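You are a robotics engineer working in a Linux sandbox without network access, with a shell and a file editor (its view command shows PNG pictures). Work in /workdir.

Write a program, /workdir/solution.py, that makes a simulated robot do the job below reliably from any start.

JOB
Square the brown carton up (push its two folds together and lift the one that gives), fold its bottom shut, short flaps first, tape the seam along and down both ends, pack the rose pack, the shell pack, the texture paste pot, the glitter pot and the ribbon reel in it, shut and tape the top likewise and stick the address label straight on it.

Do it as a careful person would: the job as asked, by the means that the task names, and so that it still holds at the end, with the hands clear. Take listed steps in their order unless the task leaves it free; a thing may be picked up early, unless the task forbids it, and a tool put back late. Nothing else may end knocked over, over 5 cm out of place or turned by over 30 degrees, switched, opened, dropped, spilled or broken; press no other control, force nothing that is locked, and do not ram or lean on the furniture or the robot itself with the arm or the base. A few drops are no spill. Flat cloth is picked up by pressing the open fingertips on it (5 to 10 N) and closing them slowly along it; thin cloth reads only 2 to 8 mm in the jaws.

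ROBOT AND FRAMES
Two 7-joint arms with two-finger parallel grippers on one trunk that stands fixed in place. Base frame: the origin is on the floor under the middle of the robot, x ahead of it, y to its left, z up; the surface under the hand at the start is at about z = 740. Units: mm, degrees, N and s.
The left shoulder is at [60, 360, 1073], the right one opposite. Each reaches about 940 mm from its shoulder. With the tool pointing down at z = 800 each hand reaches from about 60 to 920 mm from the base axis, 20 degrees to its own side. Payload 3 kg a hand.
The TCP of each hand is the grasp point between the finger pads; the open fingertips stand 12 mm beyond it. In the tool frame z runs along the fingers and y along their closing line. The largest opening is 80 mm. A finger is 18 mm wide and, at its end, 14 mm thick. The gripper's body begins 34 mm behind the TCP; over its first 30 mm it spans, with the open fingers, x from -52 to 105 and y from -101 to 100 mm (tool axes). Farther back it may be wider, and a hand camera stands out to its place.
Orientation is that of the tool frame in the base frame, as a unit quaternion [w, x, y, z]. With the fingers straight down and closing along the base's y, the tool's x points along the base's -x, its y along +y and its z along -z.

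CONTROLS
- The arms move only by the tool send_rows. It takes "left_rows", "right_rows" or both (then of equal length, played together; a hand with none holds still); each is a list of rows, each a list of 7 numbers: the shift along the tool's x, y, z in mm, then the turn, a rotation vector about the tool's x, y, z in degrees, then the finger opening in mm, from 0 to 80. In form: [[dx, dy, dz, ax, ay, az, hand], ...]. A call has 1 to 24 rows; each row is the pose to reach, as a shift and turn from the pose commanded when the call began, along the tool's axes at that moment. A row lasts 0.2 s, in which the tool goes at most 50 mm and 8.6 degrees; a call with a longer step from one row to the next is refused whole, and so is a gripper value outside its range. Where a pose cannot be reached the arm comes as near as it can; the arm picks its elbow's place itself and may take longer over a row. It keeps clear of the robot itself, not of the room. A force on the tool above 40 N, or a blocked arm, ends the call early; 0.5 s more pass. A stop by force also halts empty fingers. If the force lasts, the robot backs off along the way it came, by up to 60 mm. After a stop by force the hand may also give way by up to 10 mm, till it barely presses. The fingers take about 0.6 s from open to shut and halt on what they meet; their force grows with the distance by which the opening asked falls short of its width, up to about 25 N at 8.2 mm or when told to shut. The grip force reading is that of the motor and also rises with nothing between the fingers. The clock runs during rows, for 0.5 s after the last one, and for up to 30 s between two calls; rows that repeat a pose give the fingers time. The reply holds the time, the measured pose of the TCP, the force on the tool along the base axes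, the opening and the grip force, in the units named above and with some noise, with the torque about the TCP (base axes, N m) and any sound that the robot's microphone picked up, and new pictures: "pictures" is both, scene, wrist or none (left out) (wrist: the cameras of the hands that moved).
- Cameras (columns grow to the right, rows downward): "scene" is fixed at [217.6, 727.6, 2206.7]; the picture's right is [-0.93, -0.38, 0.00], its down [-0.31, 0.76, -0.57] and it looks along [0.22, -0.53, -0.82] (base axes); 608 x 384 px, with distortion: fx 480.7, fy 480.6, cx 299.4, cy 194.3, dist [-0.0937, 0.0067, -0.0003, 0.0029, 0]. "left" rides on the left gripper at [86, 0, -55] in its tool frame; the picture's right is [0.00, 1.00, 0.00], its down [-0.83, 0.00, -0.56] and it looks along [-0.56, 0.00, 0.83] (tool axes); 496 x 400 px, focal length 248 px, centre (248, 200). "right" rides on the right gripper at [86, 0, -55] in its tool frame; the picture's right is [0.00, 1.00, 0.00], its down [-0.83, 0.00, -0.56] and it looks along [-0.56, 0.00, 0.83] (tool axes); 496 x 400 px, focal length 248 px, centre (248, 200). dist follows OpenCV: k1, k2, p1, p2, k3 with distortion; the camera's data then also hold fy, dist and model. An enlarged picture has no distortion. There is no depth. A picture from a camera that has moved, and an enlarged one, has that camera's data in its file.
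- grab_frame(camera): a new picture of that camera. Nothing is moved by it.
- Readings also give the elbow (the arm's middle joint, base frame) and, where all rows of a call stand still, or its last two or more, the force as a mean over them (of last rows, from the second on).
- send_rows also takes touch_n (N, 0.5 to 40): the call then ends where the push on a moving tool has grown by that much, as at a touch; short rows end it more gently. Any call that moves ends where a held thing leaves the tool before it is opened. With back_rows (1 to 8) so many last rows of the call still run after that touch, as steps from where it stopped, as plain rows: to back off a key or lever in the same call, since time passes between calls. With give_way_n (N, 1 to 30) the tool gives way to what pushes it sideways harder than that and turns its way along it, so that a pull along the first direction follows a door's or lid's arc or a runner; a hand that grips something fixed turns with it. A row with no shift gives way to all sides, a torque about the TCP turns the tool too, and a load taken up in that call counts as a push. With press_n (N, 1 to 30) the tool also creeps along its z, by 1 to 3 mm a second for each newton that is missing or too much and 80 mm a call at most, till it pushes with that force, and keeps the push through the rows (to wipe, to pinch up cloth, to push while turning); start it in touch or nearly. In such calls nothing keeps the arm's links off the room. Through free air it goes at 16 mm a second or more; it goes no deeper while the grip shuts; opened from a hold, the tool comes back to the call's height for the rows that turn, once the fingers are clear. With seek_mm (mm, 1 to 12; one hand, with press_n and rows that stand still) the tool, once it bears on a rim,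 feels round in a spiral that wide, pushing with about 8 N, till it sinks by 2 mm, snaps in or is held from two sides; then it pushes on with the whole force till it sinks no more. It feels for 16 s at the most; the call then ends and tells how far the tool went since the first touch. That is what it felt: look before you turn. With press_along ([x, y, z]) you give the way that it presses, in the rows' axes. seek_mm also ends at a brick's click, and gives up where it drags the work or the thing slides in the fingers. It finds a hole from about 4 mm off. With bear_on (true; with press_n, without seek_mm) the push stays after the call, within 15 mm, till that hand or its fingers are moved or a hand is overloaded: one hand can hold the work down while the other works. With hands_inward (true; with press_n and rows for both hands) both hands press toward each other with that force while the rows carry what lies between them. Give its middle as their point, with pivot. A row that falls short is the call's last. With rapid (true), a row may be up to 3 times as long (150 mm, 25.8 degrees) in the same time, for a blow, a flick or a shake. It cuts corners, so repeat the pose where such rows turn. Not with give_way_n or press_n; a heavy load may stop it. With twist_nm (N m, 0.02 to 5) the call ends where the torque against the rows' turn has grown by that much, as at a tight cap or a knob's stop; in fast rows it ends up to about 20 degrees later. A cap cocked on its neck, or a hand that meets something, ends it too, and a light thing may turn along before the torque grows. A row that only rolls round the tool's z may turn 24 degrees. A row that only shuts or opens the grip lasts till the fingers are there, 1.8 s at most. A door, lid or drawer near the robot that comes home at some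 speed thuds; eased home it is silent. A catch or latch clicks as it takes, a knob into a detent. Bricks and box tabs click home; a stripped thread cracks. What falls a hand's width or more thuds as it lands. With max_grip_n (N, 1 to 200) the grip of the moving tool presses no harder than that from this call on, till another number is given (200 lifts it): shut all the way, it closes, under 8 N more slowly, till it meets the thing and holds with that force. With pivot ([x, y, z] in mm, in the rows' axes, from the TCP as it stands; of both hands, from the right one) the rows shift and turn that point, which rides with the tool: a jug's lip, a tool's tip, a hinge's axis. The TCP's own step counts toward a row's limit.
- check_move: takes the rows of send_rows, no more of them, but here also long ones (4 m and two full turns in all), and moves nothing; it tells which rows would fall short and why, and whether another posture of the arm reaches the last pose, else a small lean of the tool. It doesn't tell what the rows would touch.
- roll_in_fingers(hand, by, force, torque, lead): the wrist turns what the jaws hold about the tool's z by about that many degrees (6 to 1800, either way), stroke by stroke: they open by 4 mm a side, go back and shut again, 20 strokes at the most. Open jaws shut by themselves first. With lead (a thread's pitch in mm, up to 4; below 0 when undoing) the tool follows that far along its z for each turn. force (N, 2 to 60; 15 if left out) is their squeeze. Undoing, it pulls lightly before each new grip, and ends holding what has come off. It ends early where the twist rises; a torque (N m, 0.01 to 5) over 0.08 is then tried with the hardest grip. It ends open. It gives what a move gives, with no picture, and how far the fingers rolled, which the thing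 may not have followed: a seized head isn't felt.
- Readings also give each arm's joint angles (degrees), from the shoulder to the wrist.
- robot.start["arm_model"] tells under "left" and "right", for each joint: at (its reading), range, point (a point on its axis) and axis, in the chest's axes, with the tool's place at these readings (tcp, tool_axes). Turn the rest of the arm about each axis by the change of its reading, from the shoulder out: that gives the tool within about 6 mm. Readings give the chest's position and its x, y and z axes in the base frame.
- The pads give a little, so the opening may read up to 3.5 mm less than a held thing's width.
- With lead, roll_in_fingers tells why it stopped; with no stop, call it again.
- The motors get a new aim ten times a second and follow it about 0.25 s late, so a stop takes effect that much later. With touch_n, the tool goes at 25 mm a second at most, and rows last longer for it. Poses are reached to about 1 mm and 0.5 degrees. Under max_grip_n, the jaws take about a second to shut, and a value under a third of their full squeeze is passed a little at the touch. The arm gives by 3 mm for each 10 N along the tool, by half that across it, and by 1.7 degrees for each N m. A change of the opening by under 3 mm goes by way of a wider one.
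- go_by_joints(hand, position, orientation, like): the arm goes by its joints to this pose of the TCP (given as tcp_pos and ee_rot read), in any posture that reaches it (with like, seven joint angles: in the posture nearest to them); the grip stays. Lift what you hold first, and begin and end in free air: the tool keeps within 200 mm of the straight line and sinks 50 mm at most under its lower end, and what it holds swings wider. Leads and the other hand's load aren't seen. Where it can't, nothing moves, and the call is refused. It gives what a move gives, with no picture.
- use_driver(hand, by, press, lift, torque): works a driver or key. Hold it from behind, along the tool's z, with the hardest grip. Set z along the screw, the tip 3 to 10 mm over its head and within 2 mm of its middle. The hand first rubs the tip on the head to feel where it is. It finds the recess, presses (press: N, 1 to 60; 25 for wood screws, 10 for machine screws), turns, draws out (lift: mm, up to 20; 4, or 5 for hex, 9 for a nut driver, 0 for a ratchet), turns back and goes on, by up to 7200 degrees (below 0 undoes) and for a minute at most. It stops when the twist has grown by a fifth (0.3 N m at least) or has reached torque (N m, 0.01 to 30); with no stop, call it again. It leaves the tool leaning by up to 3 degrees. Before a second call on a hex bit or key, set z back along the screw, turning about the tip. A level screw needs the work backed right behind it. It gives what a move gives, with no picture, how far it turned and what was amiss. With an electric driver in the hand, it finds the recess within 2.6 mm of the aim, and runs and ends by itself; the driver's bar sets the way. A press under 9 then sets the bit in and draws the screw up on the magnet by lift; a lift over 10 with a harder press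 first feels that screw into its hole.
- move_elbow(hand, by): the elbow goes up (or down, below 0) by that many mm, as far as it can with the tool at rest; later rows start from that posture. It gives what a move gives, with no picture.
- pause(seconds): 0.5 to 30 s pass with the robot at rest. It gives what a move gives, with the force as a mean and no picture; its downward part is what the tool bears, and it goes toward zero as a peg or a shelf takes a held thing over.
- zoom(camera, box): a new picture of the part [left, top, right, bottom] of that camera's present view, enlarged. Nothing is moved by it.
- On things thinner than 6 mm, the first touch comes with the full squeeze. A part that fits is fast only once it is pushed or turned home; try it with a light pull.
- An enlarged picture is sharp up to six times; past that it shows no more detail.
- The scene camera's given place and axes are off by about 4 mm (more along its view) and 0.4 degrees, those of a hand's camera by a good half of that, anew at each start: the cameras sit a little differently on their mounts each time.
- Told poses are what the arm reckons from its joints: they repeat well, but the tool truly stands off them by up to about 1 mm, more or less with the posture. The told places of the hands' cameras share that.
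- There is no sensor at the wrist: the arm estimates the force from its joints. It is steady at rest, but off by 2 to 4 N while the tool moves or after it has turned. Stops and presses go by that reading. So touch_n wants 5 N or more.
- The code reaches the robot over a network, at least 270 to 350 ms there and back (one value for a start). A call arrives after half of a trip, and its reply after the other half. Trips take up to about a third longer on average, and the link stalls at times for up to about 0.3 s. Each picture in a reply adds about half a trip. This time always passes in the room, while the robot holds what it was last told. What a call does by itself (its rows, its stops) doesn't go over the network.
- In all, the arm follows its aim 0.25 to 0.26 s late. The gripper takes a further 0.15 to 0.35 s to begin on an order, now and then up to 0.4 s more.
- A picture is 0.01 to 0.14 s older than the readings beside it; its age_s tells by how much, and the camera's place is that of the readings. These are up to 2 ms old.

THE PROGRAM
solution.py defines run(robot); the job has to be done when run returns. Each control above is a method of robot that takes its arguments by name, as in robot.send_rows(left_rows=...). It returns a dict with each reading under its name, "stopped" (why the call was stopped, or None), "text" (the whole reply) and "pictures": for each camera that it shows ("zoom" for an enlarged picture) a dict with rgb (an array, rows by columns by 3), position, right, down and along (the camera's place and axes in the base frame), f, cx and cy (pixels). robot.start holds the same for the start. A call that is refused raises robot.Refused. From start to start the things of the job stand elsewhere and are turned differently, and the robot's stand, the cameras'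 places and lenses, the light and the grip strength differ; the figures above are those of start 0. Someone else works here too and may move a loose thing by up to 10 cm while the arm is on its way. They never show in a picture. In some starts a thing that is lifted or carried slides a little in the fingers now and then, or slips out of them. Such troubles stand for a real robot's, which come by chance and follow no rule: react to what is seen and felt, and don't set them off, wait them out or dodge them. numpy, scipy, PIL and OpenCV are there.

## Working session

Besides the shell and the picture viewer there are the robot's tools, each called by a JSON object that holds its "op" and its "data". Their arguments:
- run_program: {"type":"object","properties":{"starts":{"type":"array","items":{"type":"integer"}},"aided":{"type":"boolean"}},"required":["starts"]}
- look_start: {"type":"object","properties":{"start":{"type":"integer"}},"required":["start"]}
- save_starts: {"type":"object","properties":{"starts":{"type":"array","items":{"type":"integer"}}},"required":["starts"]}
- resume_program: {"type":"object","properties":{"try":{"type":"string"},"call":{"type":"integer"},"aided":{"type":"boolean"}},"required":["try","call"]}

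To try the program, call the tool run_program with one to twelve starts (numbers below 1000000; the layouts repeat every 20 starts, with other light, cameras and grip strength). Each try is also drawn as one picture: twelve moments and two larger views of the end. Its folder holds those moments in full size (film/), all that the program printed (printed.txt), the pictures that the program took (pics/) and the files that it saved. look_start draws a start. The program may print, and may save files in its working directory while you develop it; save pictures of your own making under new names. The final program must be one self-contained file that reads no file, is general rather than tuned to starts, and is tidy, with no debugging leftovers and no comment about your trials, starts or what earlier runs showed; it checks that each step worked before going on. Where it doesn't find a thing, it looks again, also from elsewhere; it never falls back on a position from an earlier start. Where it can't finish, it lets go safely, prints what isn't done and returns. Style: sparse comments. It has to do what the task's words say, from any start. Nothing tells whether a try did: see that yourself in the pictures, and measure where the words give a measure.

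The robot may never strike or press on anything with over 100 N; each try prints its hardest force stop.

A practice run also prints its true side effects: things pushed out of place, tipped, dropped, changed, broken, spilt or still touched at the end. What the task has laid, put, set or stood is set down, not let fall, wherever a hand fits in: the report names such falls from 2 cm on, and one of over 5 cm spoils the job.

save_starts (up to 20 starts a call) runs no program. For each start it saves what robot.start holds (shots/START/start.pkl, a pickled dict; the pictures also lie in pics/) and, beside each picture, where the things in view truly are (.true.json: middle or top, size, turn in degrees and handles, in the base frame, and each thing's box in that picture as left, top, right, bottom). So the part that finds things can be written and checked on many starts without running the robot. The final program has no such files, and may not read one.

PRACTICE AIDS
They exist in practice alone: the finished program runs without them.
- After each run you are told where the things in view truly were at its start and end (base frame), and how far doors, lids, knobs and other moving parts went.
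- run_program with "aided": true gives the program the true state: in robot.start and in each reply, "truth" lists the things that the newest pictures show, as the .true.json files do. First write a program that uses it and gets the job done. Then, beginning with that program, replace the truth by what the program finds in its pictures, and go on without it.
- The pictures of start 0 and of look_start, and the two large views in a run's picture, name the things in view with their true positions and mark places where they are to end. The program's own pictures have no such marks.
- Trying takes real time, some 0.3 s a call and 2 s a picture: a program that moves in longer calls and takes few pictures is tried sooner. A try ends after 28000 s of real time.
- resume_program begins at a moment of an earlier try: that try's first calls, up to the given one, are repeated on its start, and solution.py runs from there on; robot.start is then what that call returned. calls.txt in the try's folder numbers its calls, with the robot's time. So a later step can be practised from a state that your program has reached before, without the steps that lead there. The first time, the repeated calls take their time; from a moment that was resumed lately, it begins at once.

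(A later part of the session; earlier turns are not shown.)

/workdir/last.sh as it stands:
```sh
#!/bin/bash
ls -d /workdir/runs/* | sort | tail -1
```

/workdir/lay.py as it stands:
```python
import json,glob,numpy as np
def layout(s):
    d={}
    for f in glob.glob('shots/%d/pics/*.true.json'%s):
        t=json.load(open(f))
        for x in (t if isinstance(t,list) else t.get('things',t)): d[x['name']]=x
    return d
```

```bash
cd /workdir && cat src/see.py
```

```text
TABLE = 740.0
LENS = vec(86, 0, -55)
PAD = vec(45, 38.6, 94.3)

# Colours as (red - green, blue - green) in log units, relative to the table's wood.
WHITE, PINK, BLUE, PURPLE = vec(-.20, .28), vec(.02, .24), vec(-.50, .44), vec(-.16, .52)
MINT, YELLOW = vec(-.64, .18), vec(-.05, -.33)

# Telling colour, length, width and height.
GOODS = {'rose pack': (PINK, 80, 50, 30), 'shell pack': (BLUE, 70, 45, 26), 'texture paste pot': (MINT, 52, 52, 40),
         'glitter pot': (YELLOW, 38, 38, 38), 'ribbon reel': (PURPLE, 52, 52, 26)}


def heading(deg):
    return turn(Z, deg) @ X


def azimuth(v):
    return float(np.degrees(np.arctan2(v[1], v[0])))


def wrap(deg, period=360):
    return (deg + period / 2) % period - period / 2


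def disc(r):
    return cv2.getStructuringElement(cv2.MORPH_ELLIPSE, (2 * int(r) + 1,) * 2)


class Place:
    """A level frame: a lies along its heading and b to the left of that."""

    skew = width = 0.0

    def __init__(self, mid, deg, z):
        self.mid, self.deg = vec(mid[0], mid[1], z), deg
        self.a, self.b = heading(deg), heading(deg + 90)

    def at(self, a=0.0, b=0.0, z=0.0):
        return self.mid + a * self.a + b * self.b + z * Z

    def place(self, a=0.0, b=0.0, z=0.0, deg=0.0):
        return Place(self.at(a, b), self.deg + deg, self.mid[2] + z)


def lens_offset(pics):
    """How far a hand camera sits off its told place, in its own axes, from where it sees the open finger pads."""
    grey = np.max([np.asarray(p['rgb'], np.float32).max(axis=2) for p in pics], axis=0)
    f, cx, cy = (pics[0][k] for k in ('f', 'cx', 'cy'))
    rays = []
    for s in (-1, 1):
        u, v = int(cx + s * f * PAD[0] / PAD[2]) - 45, int(cy + f * PAD[1] / PAD[2]) - 55
        part = cv2.GaussianBlur(grey[v:v + 110, u:u + 90], (0, 0), 0.8)
        dark = np.median(part[45:65, 37:53])
        mask = cv2.morphologyEx(np.uint8(part < dark + 0.45 * (np.median(part) - dark)), cv2.MORPH_OPEN, disc(2))
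        rims = cv2.findContours(mask, cv2.RETR_EXTERNAL, cv2.CHAIN_APPROX_NONE)[0]
        m = cv2.moments(max(rims, key=cv2.contourArea)) if rims else {'m00': 0}
        if not 1500 < m['m00'] * (248 / f) ** 2 < 2900:
            return None
        rays.append(vec((u + 0.5 + m['m10'] / m['m00'] - cx) / f, (v + 0.5 + m['m01'] / m['m00'] - cy) / f, 1))
    if abs(rays[0][1] - rays[1][1]) > 0.015:
        return None
    return PAD * vec(0, 1, 1) - (rays[0] + rays[1]) * PAD[0] / (rays[1][0] - rays[0][0])


class Shot:
    """A hand camera's picture as brightness and two colour differences, all relative to the wood."""

    def __init__(self, pic, opening, offset, wood=None):
        self.axes = np.array([pic['right'], pic['down'], pic['along']], float)
        self.eye = np.array(pic['position'], float) + offset @ self.axes
        self.f, self.centre = pic['f'], vec(pic['cx'], pic['cy']) - 0.5
        r, g, b = np.log(np.asarray(pic['rgb'], np.float32) + 8).transpose(2, 0, 1)
        tone = np.dstack([g, r - g, b - g])
        hidden = np.zeros(g.shape, np.uint8)
        for s in (-1, 1):
            u = 1.08 * opening - 3
            finger = [(u, 272), (1.2 * u + 52, 272), (1.5 * u + 125, 345), (1.8 * u + 150, 400), (u + 20, 400), (u, 350)]
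            cv2.fillPoly(hidden, [np.int32([(self.centre[0] + s * x, y) for x, y in finger])], 1)
        soft = cv2.blur(tone, (5, 5))[hidden == 0]
        brown = soft[(soft[:, 1] - soft[:, 2] > 0.3) & (np.abs(soft[:, 1] + soft[:, 2] + 0.1) < 0.2)]
        base = np.median(brown if len(brown) > 500 else soft, axis=0)
        self.wood = base[1:] if wood is None else wood
        self.tone = tone - np.float32([base[0], *self.wood])
        self.tone[hidden > 0] = np.nan

    def at(self, points):
        """The tones seen at these points (rows x columns x 3); nan where they are out of sight."""
        d = (points - self.eye) @ self.axes.T
        uv = np.float32(self.centre + self.f * d[..., :2] / np.maximum(d[..., 2:], 1))
        return cv2.remap(self.tone, uv[..., 0], uv[..., 1], cv2.INTER_LINEAR, borderValue=(np.nan,) * 3)


class Plan:
    """A shot laid out on the level plane at height z."""

    def __init__(self, shot, z, low=(200, -950), high=(1100, 600), step=2.0):
        self.low, self.step, self.z = np.array(low[:2], float), step, z
        x, y = np.meshgrid(np.arange(low[0], high[0], step), np.arange(low[1], high[1], step))
        self.points = np.dstack([x, y, np.full_like(x, z)])
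        tone = shot.at(self.points)
        self.seen = np.isfinite(tone[..., 0])
        self.tone = np.nan_to_num(tone)
        self.light, self.red, self.blue = self.tone.transpose(2, 0, 1)

    def like(self, colour, within):
        return np.hypot(self.red - colour[0], self.blue - colour[1]) < within

    def patches(self, mask, close=0, clean=0, least=100):
        """(middle, long side, short side, heading of the long side, mask) of each patch."""
        mask = cv2.morphologyEx(np.uint8(mask), cv2.MORPH_CLOSE, disc(close / self.step))
        cv2.drawContours(mask, cv2.findContours(mask, cv2.RETR_EXTERNAL, cv2.CHAIN_APPROX_SIMPLE)[0], -1, 1, -1)
        mask = cv2.morphologyEx(mask, cv2.MORPH_OPEN, disc(clean / self.step))
        for rim in cv2.findContours(mask, cv2.RETR_EXTERNAL, cv2.CHAIN_APPROX_SIMPLE)[0]:
            if cv2.contourArea(rim) * self.step ** 2 >= least:
                mid, (w, h), deg = cv2.minAreaRect(rim)
                yield (vec(*(self.low + self.step * np.array(mid)), self.z), self.step * max(w, h), self.step * min(w, h),
                       deg + 90 * (h > w), cv2.drawContours(np.zeros_like(mask), [rim], 0, 1, -1))


def cardness(tone):
    """About 1 on brown card, which is a shade greener than the wood, and about 0 on all else."""
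    green, warm = -tone[..., 1] - tone[..., 2], tone[..., 1] - tone[..., 2]
    return np.clip(green / 0.05, -0.4, 1.6) * np.clip((warm + 0.2) / 0.1, 0, 1)


def spot_card(shot, z, size, near, within, headings):
    """The rough middle and heading of a level rectangle of card, and how well it stands out."""
    step = 4.0
    r = int(np.hypot(*size) / 2 / step) + 6
    plan = Plan(shot, z, near - within - r * step, near + within + r * step, step / 2)
    card = cv2.resize(cardness(cv2.blur(plan.tone, (3, 3))), None, fx=0.5, fy=0.5, interpolation=cv2.INTER_AREA)
    x, y = np.meshgrid(*[np.arange(-r, r + 1) * step] * 2)
    best = (-1,)
    for deg in headings:
        c, s, _ = heading(deg)
        out = np.maximum(np.abs(x * c + y * s) - size[0] / 2, np.abs(y * c - x * s) - size[1] / 2)
        inner, outer = (out < 0) & (out > -18), (out > 0) & (out < 18)
        fit = cv2.matchTemplate(card, np.float32(inner / inner.sum() - outer / outer.sum()), cv2.TM_CCORR)
        _, score, _, at = cv2.minMaxLoc(fit)
        if score > best[0]:
            best = score, vec(*(plan.low + step * (np.array(at) + r + 0.25)), z), deg
    return best


def edge_pair(shot, mid, deg, length, gap, reach=10.0, slack=3.0, swing=5.0, slope=0.0):
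    """Two parallel card edges, gap apart and about deg in heading: their sideways shift, heading, gap and strength."""
    along, across = heading(deg), heading(deg + 90)
    pixel = np.linalg.norm(shot.eye - mid) / shot.f
    s = np.linspace(-length / 2, length / 2, 60)
    pad = int(2 * (slack + 8 * pixel))
    t = np.arange(-int(2 * reach) - pad, int(2 * reach) + pad + 1) / 2
    best = (-np.inf,)
    for lean in np.arange(-swing, swing + 0.1, 0.5):
        sides = []
        for side in (-1, 1):
            offset = side * gap / 2 / np.cos(np.radians(lean)) + t + s[:, None] * np.tan(np.radians(lean))
            tone = shot.at(mid + side * slope / 2 * Z + s[:, None, None] * along + offset[..., None] * across)
            hue = -side * gaussian_filter1d(cardness(tone), 4 * pixel, order=1) * 10 * pixel
            light = gaussian_filter1d(tone[..., 0], 1.4 * pixel, order=1) * 3.5 * pixel
            light = np.abs(np.nan_to_num(light).reshape(5, 12, -1).mean(axis=1))
            sides.append(np.nan_to_num(hue).mean(axis=0) + 0.6 * (light / (light + 0.08)).mean(axis=0))
        for d in range(-int(2 * slack), int(2 * slack) + 1):
            one, other = np.roll(sides[0], d)[pad:-pad], np.roll(sides[1], -d)[pad:-pad]
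            both = one + other - 0.15 * (d / 2 / slack) ** 2
            k = np.argmax(both)
            if both[k] > best[0]:
                best = both[k], t[pad + k], deg + lean, gap + d, min(one[k], other[k])
    return best[1:]


def find_flat(shot, near=vec(650, -250, 0), within=300):
    """The flat carton's middle and its heading from the left fold to the right one."""
    score, mid, deg = spot_card(shot, TABLE + 8, (343, 241), near, within, range(0, 180, 3))
    if score < 0.35:
        return None
    shift, lean, _, _ = edge_pair(shot, mid, deg, 320, 241)
    mid = mid + shift * heading(deg + 90)
    shift, deg, _, _ = edge_pair(shot, mid, lean - 90, 220, 340.5, slack=1.5, swing=2)
    mid, deg = mid + shift * heading(lean), deg + 90
    s, t = np.meshgrid(np.arange(18, 44), np.r_[-112:-58:2, 58:112:2])
    slots = [np.nan_to_num(shot.at(mid - s[..., None] * heading(d) + t[..., None] * heading(d + 90))[..., 0])
             for d in (deg, deg + 180)]
    depth = [np.mean(np.median(v, axis=1) - v.min(axis=1)) for v in slots]
    return Place(mid, wrap(deg + 180 * np.argmax(depth)), TABLE) if abs(depth[0] - depth[1]) > 0.08 else None


def find_box(shot, near, within, size, sides, ends):
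    """The carton seen from above, where its outline lies at these heights along the sides and at both ends."""
    above = shot.eye[2] - TABLE
    outline = size[0] * (above - sides) / (above - np.mean(ends)), size[1]
    score, mid, deg = spot_card(shot, TABLE + sides, outline, near.mid, within, near.deg + np.arange(-45, 46, 3))
    shift, lean, width, one = edge_pair(shot, mid, deg, size[0] - 30, size[1], reach=16, slack=size[2])
    mid = vec(*(mid + shift * heading(deg + 90))[:2], TABLE + np.mean(ends))
    shift, deg, _, _ = edge_pair(shot, mid, lean - 90, 122, size[0], 22, 1.5, 9, ends[1] - ends[0])
    box = Place(mid + shift * heading(lean), lean, TABLE)
    box.skew, box.width = deg + 90 - lean, width
    return box if score > 0.3 and one > 0.3 else None


def find_gun(shot):
    """The middle of the tape roll and the heading from the handle to the head."""
    def teal(z):
        plan = Plan(shot, z, step=1.5)
        return list(plan.patches((plan.red < -0.6) & (plan.blue > 0.05), close=3, clean=4, least=1200))

    for hub, long, short, *_ in teal(TABLE + 55):
        if 62 < short and long < 84:
            for mid, long, short, deg, _ in teal(TABLE + 38):
                deg += 180 * ((hub - mid) @ heading(deg) < 0)
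                if long > 85 and short < 50 and np.linalg.norm((hub - 122 * heading(deg) - 27 * heading(deg + 90) - mid)[:2]) < 30:
                    return Place(hub, wrap(deg), TABLE)
    return None


def gun_in_hand(shot, p, R):
    """The gun's droop about the closing line and its place along the fingers, from the handle's apparent width."""
    rows = np.arange(20, 260, 5)
    tone = shot.tone[rows]
    widths = ((tone[..., 1] < -0.45) & (tone[..., 2] > 0)).sum(axis=1)
    if widths.min() < 40 or tone[:, int(shot.centre[0]), 0].min() < -1.8:
        return None
    rays = shot.axes[2] + np.outer((rows - shot.centre[1]) / shot.f, shot.axes[1])
    x, _, z = ((shot.eye + rays * (22 * shot.f / widths)[:, None] - p) @ R).T
    slope, height = np.polyfit(x, z, 1)
    return -np.degrees(np.arctan(slope)) - 1, height + 9


def find_front(shot):
    """The x of the table's front edge."""
    plan = Plan(shot, TABLE, (220, -700), (640, 100))
    rise = np.abs(plan.light[:, 3:] - plan.light[:, :-3]) * (plan.seen[:, 3:] & plan.seen[:, :-3])
    return 223.0 + 2 * np.argmax(np.median(rise, axis=0))


def find_good(shot, name, near, within):
    """A thing's top face at about the height of near, headed along its long side."""
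    colour, length, width, _ = GOODS[name]
    plan = Plan(shot, near[2], near - within, near + within, 1.0 if within > 150 else 0.5)
    tinted = plan.like(colour, 0.2 if name.endswith('pot') else 0.14)
    face = tinted if name.endswith('pot') else tinted | plan.like(WHITE, 0.11) | plan.like((WHITE + colour) / 2, 0.11)
    found = []
    for *_, mask in plan.patches(face & plan.seen & (plan.light > -1.2), close=3, clean=6, least=500):
        bright = plan.light > np.percentile(plan.light[mask > 0], 85) - (0.22 if name.endswith('pot') else 0.45)
        for mid, long, short, deg, top in plan.patches((mask > 0) & bright, close=4, clean=7, least=500):
            misfit = abs(long - length) + abs(short - width)
            if misfit < 20 and tinted[top > 0].mean() > 0.05:
                found.append((misfit, Place(mid, deg, near[2])))
    return min(found, key=lambda f: f[0])[1] if found else None


def find_label(shot, near, within):
    """The label at the height of near, headed along its long side and away from the robot."""
    plan = Plan(shot, near[2], near - within, near + within, 1.0 if within > 150 else 0.5)
    for *_, mask in plan.patches(plan.like(WHITE, 0.13) & (plan.light > -1.2), close=3, clean=12, least=4000):
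        bright = plan.light > np.percentile(plan.light[mask > 0], 95) - 0.4
        for mid, long, short, deg, _ in plan.patches((mask > 0) & bright, close=3, clean=12, least=4000):
            if abs(long - 92) < 8 and abs(short - 62) < 8:
                return Place(mid, wrap(deg, 180), near[2])
    return None


class Bench:
    """How much room the table leaves between the things on it."""

    def __init__(self, shots, front, flat):
        self.front = front
        plans = [Plan(shot, TABLE, step=4.0) for shot in shots]
        self.low, points = plans[0].low, plans[0].points
        free = (np.abs((points - flat.mid) @ flat.a) < 180) & (np.abs((points - flat.mid) @ flat.b) < 130)
        free |= points[..., 0] < front + 8
        board = False
        for plan in plans:
            light, red, blue = cv2.blur(plan.tone, (3, 3)).transpose(2, 0, 1)
            board |= (red + blue < -0.02) & (red - blue < -0.05) & (np.hypot(red, blue) < 0.2)
            free |= plan.seen & (np.hypot(red, blue) < 0.14) & (light > -0.8)
        taken = cv2.morphologyEx(np.uint8(~free), cv2.MORPH_OPEN, disc(2))
        taken |= cv2.morphologyEx(np.uint8(~free | board), cv2.MORPH_OPEN, disc(2)) & cv2.dilate(taken, disc(6))
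        self.room = 4 * cv2.distanceTransform(1 - taken, cv2.DIST_L2, 5)

    def spots(self, margin):
        return np.array([(x, y) for x in np.arange(max(self.front + margin, 450), 700, 10) for y in range(-440, -120, 8)])

    def clear(self, mids, deg, points):
        """For each middle, the least distance to a thing from these points about it."""
        at = np.reshape(mids, (-1, 1, 2)) + np.array(points) @ turn(Z, deg)[:2, :2].T
        i, j = np.clip(np.int32((at - self.low) / 4 + 0.5), 0, np.array(self.room.shape[::-1]) - 1).transpose(2, 0, 1)
        return self.room[j, i].min(axis=1)


def field(a0, a1, b0, b1):
    return [(a, b) for a in np.linspace(a0, a1, int((a1 - a0) / 25) + 2) for b in np.linspace(b0, b1, int((b1 - b0) / 25) + 2)]
```

```bash
cd /workdir && cat w/exp.py src/spy.py; cat st.sh mk.sh; ls runs | tail -5; ls runs/058_start2 runs/058_start2/film
```

```text
class X2(Spy):
    def roll_tape(self, level):
        """Rolls the tape up the far end, along the seam and down the near end, cuts it, and tells the way back."""
        box, droop, out = self.box, 0, 0

        def roller(a, z, lean, b=0):
            head, back = box.a * sin(lean) - Z * cos(lean), box.a * cos(lean) + Z * sin(lean)
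            R = tool(box.b * cos(droop) + head * sin(droop), -head)
            return box.at(a, b, level + z) - 170.5 * head + 32.5 * back - out * box.b, R, 0

        def roll(*ways, speed=50, **opts):
            self.path({'right': [roller(*w) for w in ways]}, speed=speed, spin=20, hold=2, **opts)
            return self.force('right')

        self.path({'right': [GUN_HIGH, roller(125, 255 - level, 30, -100), roller(135, 110, 0, -20)]})
        seen = gun_in_hand(self.shot('right'), *self.pose('right'))
        if not seen or seen[0] > 5:
            # The side of the carton pushes a drooped head straight.
            self.path({'right': [roller(60, 110, 0, -175), roller(60, 25, 0, -175)]})
            roll((60, 25, 0, -101))
            self.path({'right': [roller(60, 25, 0, -130), roller(60, 110, 0, -130), roller(135, 110, 0)]}, speed=120)
            seen = gun_in_hand(self.shot('right'), *self.pose('right'))
        if not seen:
            raise Stuck('the tape gun sits askew in the fingers')
        droop, out = seen
        roll((135, 80, 0), (130, 0, 0), speed=120)
        def rep(t):
            h=[l for l in self.last['text'].split('\n') if l.startswith('heard')]
            print('R',t,'F %.1f %.1f'%(self.force('right')@box.a,self.force('right')[2]),'L %.1f'%(self.force('left')@box.a),'w',self.width('right'),*h)
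            return bool(h)
        def away(lean=0):
            roll((135,0,lean),(135,130,0),(135,0,0),speed=150); rep('  away')
        for start,wall,speed in ((124,109,75),(128,106,110),(135,103,160),(145,100,230)):
            roll((start,0,0)); roll((wall,0,0),speed=speed); rep('tap %d'%speed); away()
        for lean in (-35,-45,-55):
            roll((135,10,lean),speed=100); rep('lean %d'%lean)
            for wall in (120,117,114,111,108,105):
                roll((wall,10,lean))
                if rep(wall): break
            away(lean)
        peek(self)
        self.path({'right': [roller(60, 130, 0, 130), roller(60, 25, 0, 130)]}) if 0 else 0
        self.path({'right': [roller(125, 255 - level, 30, -100), GUN_HIGH]})
        self.put_back('right')
        p,R=self.gun_home; R=touch(Z,R[:,0],17)[1]; p=p-self.gun.a*6
        self.move('right',p+60*Z,R,50); self.move('right',p,speed=40); self.move('right',grip=0,hold=3); self.move('right',p+300*Z,speed=100)
        droop=18.5
        self.path({'right': [GUN_HIGH, roller(125, 255 - level, 30, -100), roller(135, 110, 0, -20),roller(135,80,0),roller(130,0,0)]})
        for k in range(2):
            for wall in (123,117,114,111,108,105,102,99):
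                roll((wall,0,0))
                if rep('droop %d'%wall): break
            away()
        raise Stuck('x')


import traceback
NAMES='survey slide square stand fold1 tape1 flip spread rose shell paste glitter reel lift fold2 tape2 label'.split()
_gih=gun_in_hand
def gun_in_hand(shot,p,R):
    r=_gih(shot,p,R); x=T(Spy.me.rep,'teal tape gun'); print('    in hand',r,x and (R.T@(x['centre']-p),x['tilt']),'grip',Spy.me.last['right_grip_force']); return r
class Link:
    def __init__(s,robot):
        s.r=robot; s.Refused=robot.Refused; s.start=dict(robot.start); s.n=0
        if 'arm_model' not in s.start: s.start.update(ARM0)
    def __getattr__(s,k):
        def f(**a):
            r=getattr(s.r,k)(**a); s.n+=1
            if k in('send_rows','go_by_joints','move_elbow'):
                st=[x for x in traceback.extract_stack()[:-1] if x.name not in('play','path','move','steps','run','<module>','_run_code','_run_module_as_main')]
                t='%d t%.0f %s'%(s.n,r['time'],'/'.join(x.name for x in st[-3:])+':%d'%st[-1].lineno if st else '')+(' JUMP' if k!='send_rows' else '')
                for h in HANDS:
                    if h+'_rows' in a or a.get('hand')==h:
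                        t+=' | %s %s F%s w%.1f'%(h[0],np.round(r[h+'_tcp_pos']).astype(int),np.round(r.get(h+'_mean force',r[h+'_force'])).astype(int),r[h+'_grip_width'])
                print('  .',t,*[l for l in r['text'].split('\n') if l.startswith('heard')]); note(r)
            return r
        return f
class Spy(Packer):
    count=0
    def __init__(self,robot):
        super().__init__(Link(robot)); self.where={}; Spy.me=self
    def picture(self,h):
        self.rep=self.robot.grab_frame(camera=h); p=self.rep['pictures'][h]; self.count+=1
        st=[x.name for x in traceback.extract_stack()[:-1] if x.name not in('steps','run','<module>','_run_code','_run_module_as_main','shot','peer')]
        pickle.dump(dict(p,truth=self.rep.get('truth'),lens=self.lens[h],wood=self.wood[h],opening=self.width(h),hand=h,step=self.step,by=st,poses={k:self.pose(k) for k in HANDS},near=getattr(self,'box',None) and self.box.__dict__),open('p%02d.pkl'%self.count,'wb'))
        print('  p%d'%self.count,h,'/'.join(st))
        for x in self.rep.get('truth') or []:
            if x['name'] in list(GOODS)+[LABEL,'teal tape gun','order board','label feeder','carton leaflet']:
                c=np.array(x['centre']); o=self.where.get(x['name'])
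                if o is not None and np.linalg.norm(c-o)>4: print('    moved',x['name'],o,'->',c,x['yaw'],x['tilt'],x['foot_top_z'])
                self.where[x['name']]=c
        return p
    def see_flat(self):
        r=super().see_flat(); tell(self.rep,'flat',r); return r
    def see_box(self,*a,**k):
        r=super().see_box(*a,**k); tell(self.rep,'w%.0f'%r.width,r); return r
    def spy(self,tag,name=None):
        r=zoomat(self,'right',self.box.at(0,33,115),150,name) if name else self.robot.grab_frame(camera='left')
        x=T(r,LABEL)
        if x: print('   ',tag,x['centre'],x['yaw'],x['tilt'],x['foot_top_z'])
    def mark(self,name):
        print('==',name,'t=%.1f'%self.last['time'])
        d={k:(('P',v.mid.tolist(),float(v.deg),float(v.skew)) if isinstance(v,Place) else v) for k,v in self.__dict__.items() if k in ('lens','wood','box','gun','packed','station','grip')}
        d['things']={k:(v.mid.tolist(),float(v.deg)) for k,v in self.things.items()}
        d['front']=self.bench.front
        pickle.dump(d,open('st_%s.pkl'%name,'wb'))
    def restore(self,b):
        d=pickle.loads(b); self.bench=Bench.__new__(Bench); self.bench.front=d.pop('front')
        self.things={k:Place(m,g,m[2]) for k,(m,g) in d.pop('things',{}).items()}
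        for k,v in d.items(): setattr(self,k,Place(v[1],v[2],v[1][2]) if isinstance(v,tuple) else v)
        self.box.skew=d['box'][3]; self.step='x'
def steps(A,a='survey',b='label'):
    for name,(_,f,*k) in list(zip(NAMES,A.steps()))[NAMES.index(a):NAMES.index(b)+1]:
        A.step=name
        try: f(*k)
        except Exception as e:
            print('FAILED',name,repr(e),'/'.join('%s:%d'%(x.name,x.lineno) for x in traceback.extract_tb(e.__traceback__)[1:]))
            for c in ('scene','left','right'): tell(snap(A,c,'f0'+c))
            return False
        A.mark(name)
    return True
#!/bin/bash
# usage: st.sh run mark ; prints STATE=... and tells the call number
python3 - $1 $2 <<'P'
import sys,re
d='runs/'+sys.argv[1]; print('STATE=%r'%open(d+'/st_%s.pkl'%sys.argv[2],'rb').read())
t=float(re.search(r'== %s t=([\d.]+)'%sys.argv[2],open(d+'/log.txt').read()).group(1))
print('call',[l.split()[0] for l in open(d+'/calls.txt') if l[0].isdigit() and float(l.split()[1])<=t+.35][-1],file=sys.stderr)
P
#!/bin/bash
# usage: mk.sh parts... ; reads the tail from stdin
cd /workdir; ( for p in "$@"; do cat src/$p.py; echo; done; cat ) > solution.py; python3 -m py_compile solution.py
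054_start2
055_start2
056_start2
057_start2
058_start2
runs/058_start2:
calls.txt
f0left.pkl
f0left.png
f0right.pkl
f0right.png
f0scene.pkl
f0scene.png
film
film.png
log.txt
p01.pkl
p02.pkl
pics
printed.txt
solution.py

runs/058_start2/film:
00_226s.png
01_239s.png
02_239s.png
03_253s.png
04_253s.png
05_267s.png
06_267s.png
07_282s.png
08_282s.png
09_293s.png
10_293s.png
11_294s.png
```

```bash
cd /workdir && cat pv.sh; ./pv.sh -d 058_start2 2 1 2; cat offv.py | head -40; cat off.py
```

```text
#!/bin/bash
# usage: pv.sh [-d run] cols n n n
cd /workdir; D=$(./last.sh); if [ "$1" = -d ]; then D=runs/$2; shift 2; fi
python3 - $D "$@" <<'P'
import sys
exec(open('/workdir/offv.py').read())
c=int(sys.argv[2]); k=min(1,1100/496/c)
sheet([cv2.resize(load('%s/p%02d.pkl'%(sys.argv[1],int(n)))['rgb'],None,fx=k,fy=k,interpolation=cv2.INTER_AREA) for n in sys.argv[3:]],c)
P
from tools import *
from lay import layout
import time
for f in ('core','kin','see'): exec(open('src/%s.py'%f).read())
np.set_printoptions(precision=1,suppress=True,linewidth=200)
def offs(s):
    st=pickle.load(open('shots/%d/start.pkl'%s,'rb'))
    return [lens_offset([st['pictures'][h],load('sv/%s_%d.pkl'%(k,s))]) for h,k in zip(HANDS,('a0','a1'))]
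def shots(s,w=1):
    o=offs(s); return [Shot(load('sv/%s_%d.pkl'%(k,s)),80,w*(o[i] if o[i] is not None else 0*X)) for k,i in (('a0',0),('a1',1),('b0',0))]
def u8(a,lo,hi): return np.uint8(np.clip((np.nan_to_num(a)-lo)/(hi-lo),0,1)*255)
def sheet(ims,c,name='w/a.png'):
    ims=list(ims); ims+=[ims[0]*0]*(-len(ims)%c)
    Image.fromarray(np.vstack([np.hstack(ims[i:i+c]) for i in range(0,len(ims),c)])).save(name)
def pshot(f):
    p=load('runs/%s.pkl'%f); return Shot(p,p['opening'],p['lens'],p['wood']),p
import pickle,time
exec(open('src/core.py').read()); exec(open('src/kin.py').read())
np.set_printoptions(precision=0,suppress=True,linewidth=200)
S=pickle.load(open('shots/5/start.pkl','rb'))
K={h:Chain(S,h) for h in HANDS}
```

View /workdir/w/a.png

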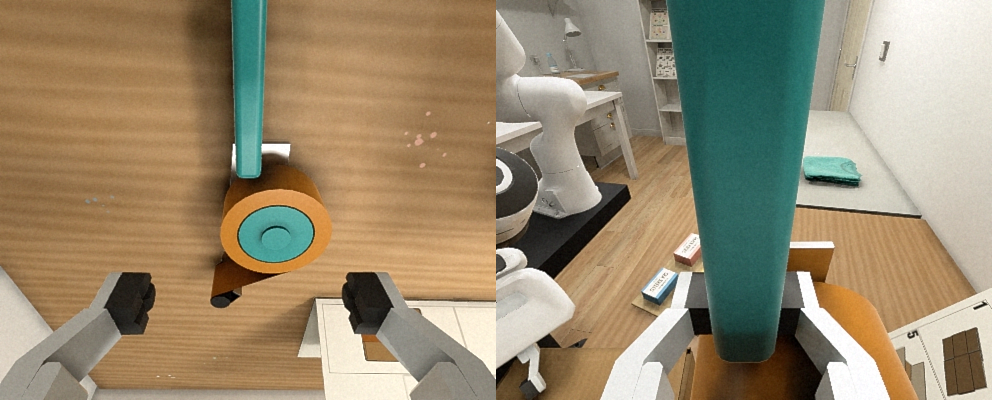

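```bash
cd /workdir && grep -n "roll\|take_gun\|in hand" runs/056_start2/log.txt | head -48 | sed 's/^[0-9]*: *\. //; s/tape\/roll_tape//' ; grep -h "^R " runs/055_start2/log.txt runs/057_start2/log.txt runs/054_start2/log.txt | head -70
```

```text
1 t230 tape/take_gun/ready:150 | r [575 -545 1040] F[1 0 0] w79.9
2 t232 tape/take_gun:832 | r [574 -547 920] F[0 1 1] w79.9
3:  p1 right tape/take_gun
4 t234 tape/take_gun:836 | r [575 -546 825] F[1 1 1] w56.0
5 t237 tape/take_gun:837 | r [575 -546 770] F[0 0 0] w56.0
6 t239 tape/take_gun:839 | r [583 -546 770] F[0 0 0] w32.1
7 t241 tape/take_gun:840 | r [584 -546 770] F[0 0 0] w22.0
8 t245 tape/take_gun:843 | r [584 -546 1070] F[0 -1 -4] w22.0
9 t250 :878 | r [725 -187 1142] F[-1 -4 -4] w22.0
10:  p2 right 
12:    in hand None (array([-38.6, 17.6, 14.8]), 109) grip 20.2
11 t253 :882 | r [675 -352 1058] F[0 -4 -3] w22.0
12 t256 /roll:875 | r [664 -280 1057] F[0 -5 -4] w22.0
13 t260 :884 | r [722 -168 1142] F[-1 -6 -4] w22.0
16:  p3 right 
18:    in hand (np.float64(0.2999087665502169), array([-26.7, 0. , 2. ])) (array([-41.5, 17.6, 1.9]), 89) grip 20.3
15 t262 /roll:875 | r [717 -170 1045] F[0 -4 -4] w22.0
16 t264 /roll:875 | r [710 -171 1045] F[-1 -3 -4] w22.0
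17 t265 /roll:875 | r [699 -173 1045] F[2 -3 -4] w22.0
18 t267 /roll:875 | r [697 -174 1046] F[2 -2 -4] w22.1
19 t269 /roll:875 | r [698 -173 1093] F[2 -4 -5] w22.3
20 t273 /roll:875 | r [589 -191 1115] F[0 -3 -4] w22.0
21 t275 :899 | r [588 -190 1102] F[0 0 -2] w22.0 heard: rip
22 t277 /roll:875 | r [589 -191 1101] F[1 0 5] w22.0
23 t279 /roll:875 | r [548 -198 1101] F[0 -1 3] w22.1 heard: rip
24 t282 :904 | l [545 -136 949] F[-1 3 1] w60.1
25 t284 :905 | l [545 -138 928] F[-1 2 18] w60.1
26 t288 /roll:875 | r [483 -208 1094] F[0 0 2] w22.1 heard: rip
27 t290 /roll:875 | r [419 -218 1086] F[0 0 3] w22.1 heard: rip
28 t293 /roll:875 | r [354 -229 1078] F[0 0 -1] w22.1 heard: rip
29 t296 /roll:875 | r [318 -234 1051] F[-1 0 -5] w22.0
30 t298 /roll:875 | r [299 -237 1032] F[-2 0 -5] w22.0
31 t300 /roll:875 | r [309 -236 1032] F[-2 -1 -5] w22.0
32 t302 /roll:875 | r [312 -236 1021] F[-2 -1 -5] w22.4
33 t304 /roll:875 | r [314 -235 1011] F[-2 0 -5] w22.8
34 t305 /roll:875 | r [317 -235 1001] F[-3 1 -5] w23.2 heard: rip
35 t307 /roll:875 | r [319 -235 991] F[-3 1 -4] w23.5
36 t309 /roll:875 | r [322 -234 981] F[-3 -1 -5] w23.9
37 t311 /roll:875 | r [346 -230 1003] F[-9 -1 0] w23.9
38 t313 /roll:875 | r [358 -228 1013] F[-11 -1 2] w24.6
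39 t314 /roll:875 | r [368 -226 1021] F[-13 -2 7] w25.3
40 t316 /roll:875 | r [379 -224 1028] F[-16 -2 13] w26.2
41 t320 /roll:875 | r [351 -229 1168] F[0 0 -4] w24.4 heard: snap
262 t818 tape/take_gun/rise:576 | r [598 -200 1060] F[-1 -4 -1] w79.9
263 t822 tape/take_gun/ready:150 | r [586 -546 1038] F[1 -3 -2] w79.9
264 t824 tape/take_gun:832 | r [585 -546 918] F[0 -3 -2] w79.9
316:  p46 right tape/take_gun
266 t826 tape/take_gun:836 | r [590 -547 824] F[1 -2 0] w56.0
R 123 F -0.5 -3.5 L -0.6 w 22.0 lag 0.2
R 117 F 1.3 -4.0 L -1.0 w 22.0 lag 0.8
R 114 F 3.0 -4.1 L -1.5 w 22.0 lag 1.2
R 111 F 3.6 -3.7 L -1.4 w 22.3 lag 1.4
R 108 F 3.5 -4.3 L -1.8 w 22.5 lag 1.1
R 105 F 3.4 -3.4 L -1.8 w 22.8 lag 0.6
R 102 F 2.4 -3.7 L -2.2 w 23.1 lag 1.0
R 99 F 1.9 -4.0 L -2.2 w 23.4 lag 1.2
R 96 F 2.2 -3.6 L -1.8 w 23.7 lag 1.5
R 93 F 2.3 -3.8 L -1.5 w 24.1 lag 1.0
R 90 F 2.3 -4.0 L -1.7 w 24.4 lag 0.9
R 10 F -0.2 -5.5 L -2.1 w 23.9 lag 0.3
R 25 F 0.8 -3.5 L -2.1 w 23.9 lag 0.8
R 40 F -0.5 -3.5 L -2.1 w 23.9 lag 0.9
R 48 F -0.8 -3.8 L -2.1 w 23.8 lag 1.2
R corner F -2.3 -4.7 L -2.3 w 22.0 lag 0.6
R 67.5926686547532 F 2.2 -1.8 L -2.1 w 22.0 lag 1.1 heard: rip
R 96 F 2.7 4.0 L -1.8 w 22.0 lag 0.3
R 55 F 1.3 3.9 L -3.5 w 22.5 lag 0.7 heard: rip
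R 5 F 0.0 2.6 L -0.7 w 22.4 lag -0.3 heard: rip, rip
R -45 F 1.3 -0.1 L -1.1 w 22.0 lag -0.6 heard: rip
R -98 F 1.6 0.3 L -1.4 w 22.0 lag 0.0 heard: rip, rip
R corner F 0.8 -4.4 L -0.6 w 22.0 lag -1.1
R 117 F -1.8 -4.4 L -0.6 w 22.1 lag -1.6
R 114 F -2.1 -4.7 L -0.5 w 22.5 lag -1.9
R 111 F -2.5 -4.9 L -0.4 w 23.0 lag -1.8
R 108 F -3.3 -3.7 L -0.4 w 23.5 lag -1.6
R 105 F -2.4 -3.6 L -0.6 w 23.9 lag -2.2 heard: rip
R 102 F -2.3 -3.5 L -0.6 w 24.5 lag -1.7
R 99 F -2.6 -3.6 L 0.0 w 24.9 lag -2.3
R 96 F -3.3 -3.4 L -0.2 w 25.3 lag -1.8
R 93 F -3.5 -3.2 L -0.3 w 25.9 lag -2.3
R 30 F 1.5 -4.5 L -0.5 w 25.9 lag -1.0
R 15 F 2.1 -4.5 L -0.7 w 25.9 lag -1.5
R 0 F 1.1 -3.9 L -1.2 w 25.9 lag -1.7
R -8 F 1.7 -4.2 L -1.3 w 25.9 lag -1.8
R 56 F 1.4 -5.3 L -0.4 w 25.9 lag -1.4
R 52 F 1.2 -5.3 L -1.0 w 25.9 lag -1.2
R 48 F 1.6 -5.1 L -1.0 w 25.9 lag -1.3
R 44 F 0.6 -3.2 L -0.7 w 25.8 lag -1.3
R 40 F -9.3 4.8 L 0.8 w 25.8 lag -3.6
R 36 F -15.0 8.4 L 4.2 w 25.8 lag -4.8
R 32 F -16.7 13.6 L 6.6 w 25.8 lag -5.9
R 28 F -18.9 20.0 L 7.1 w 26.3 lag -5.7
R off F 1.5 -4.5 L 5.2 w 24.5 lag -0.7
R up F 0.9 -4.5 L 5.7 w 23.9 lag 0.7 heard: snap
```

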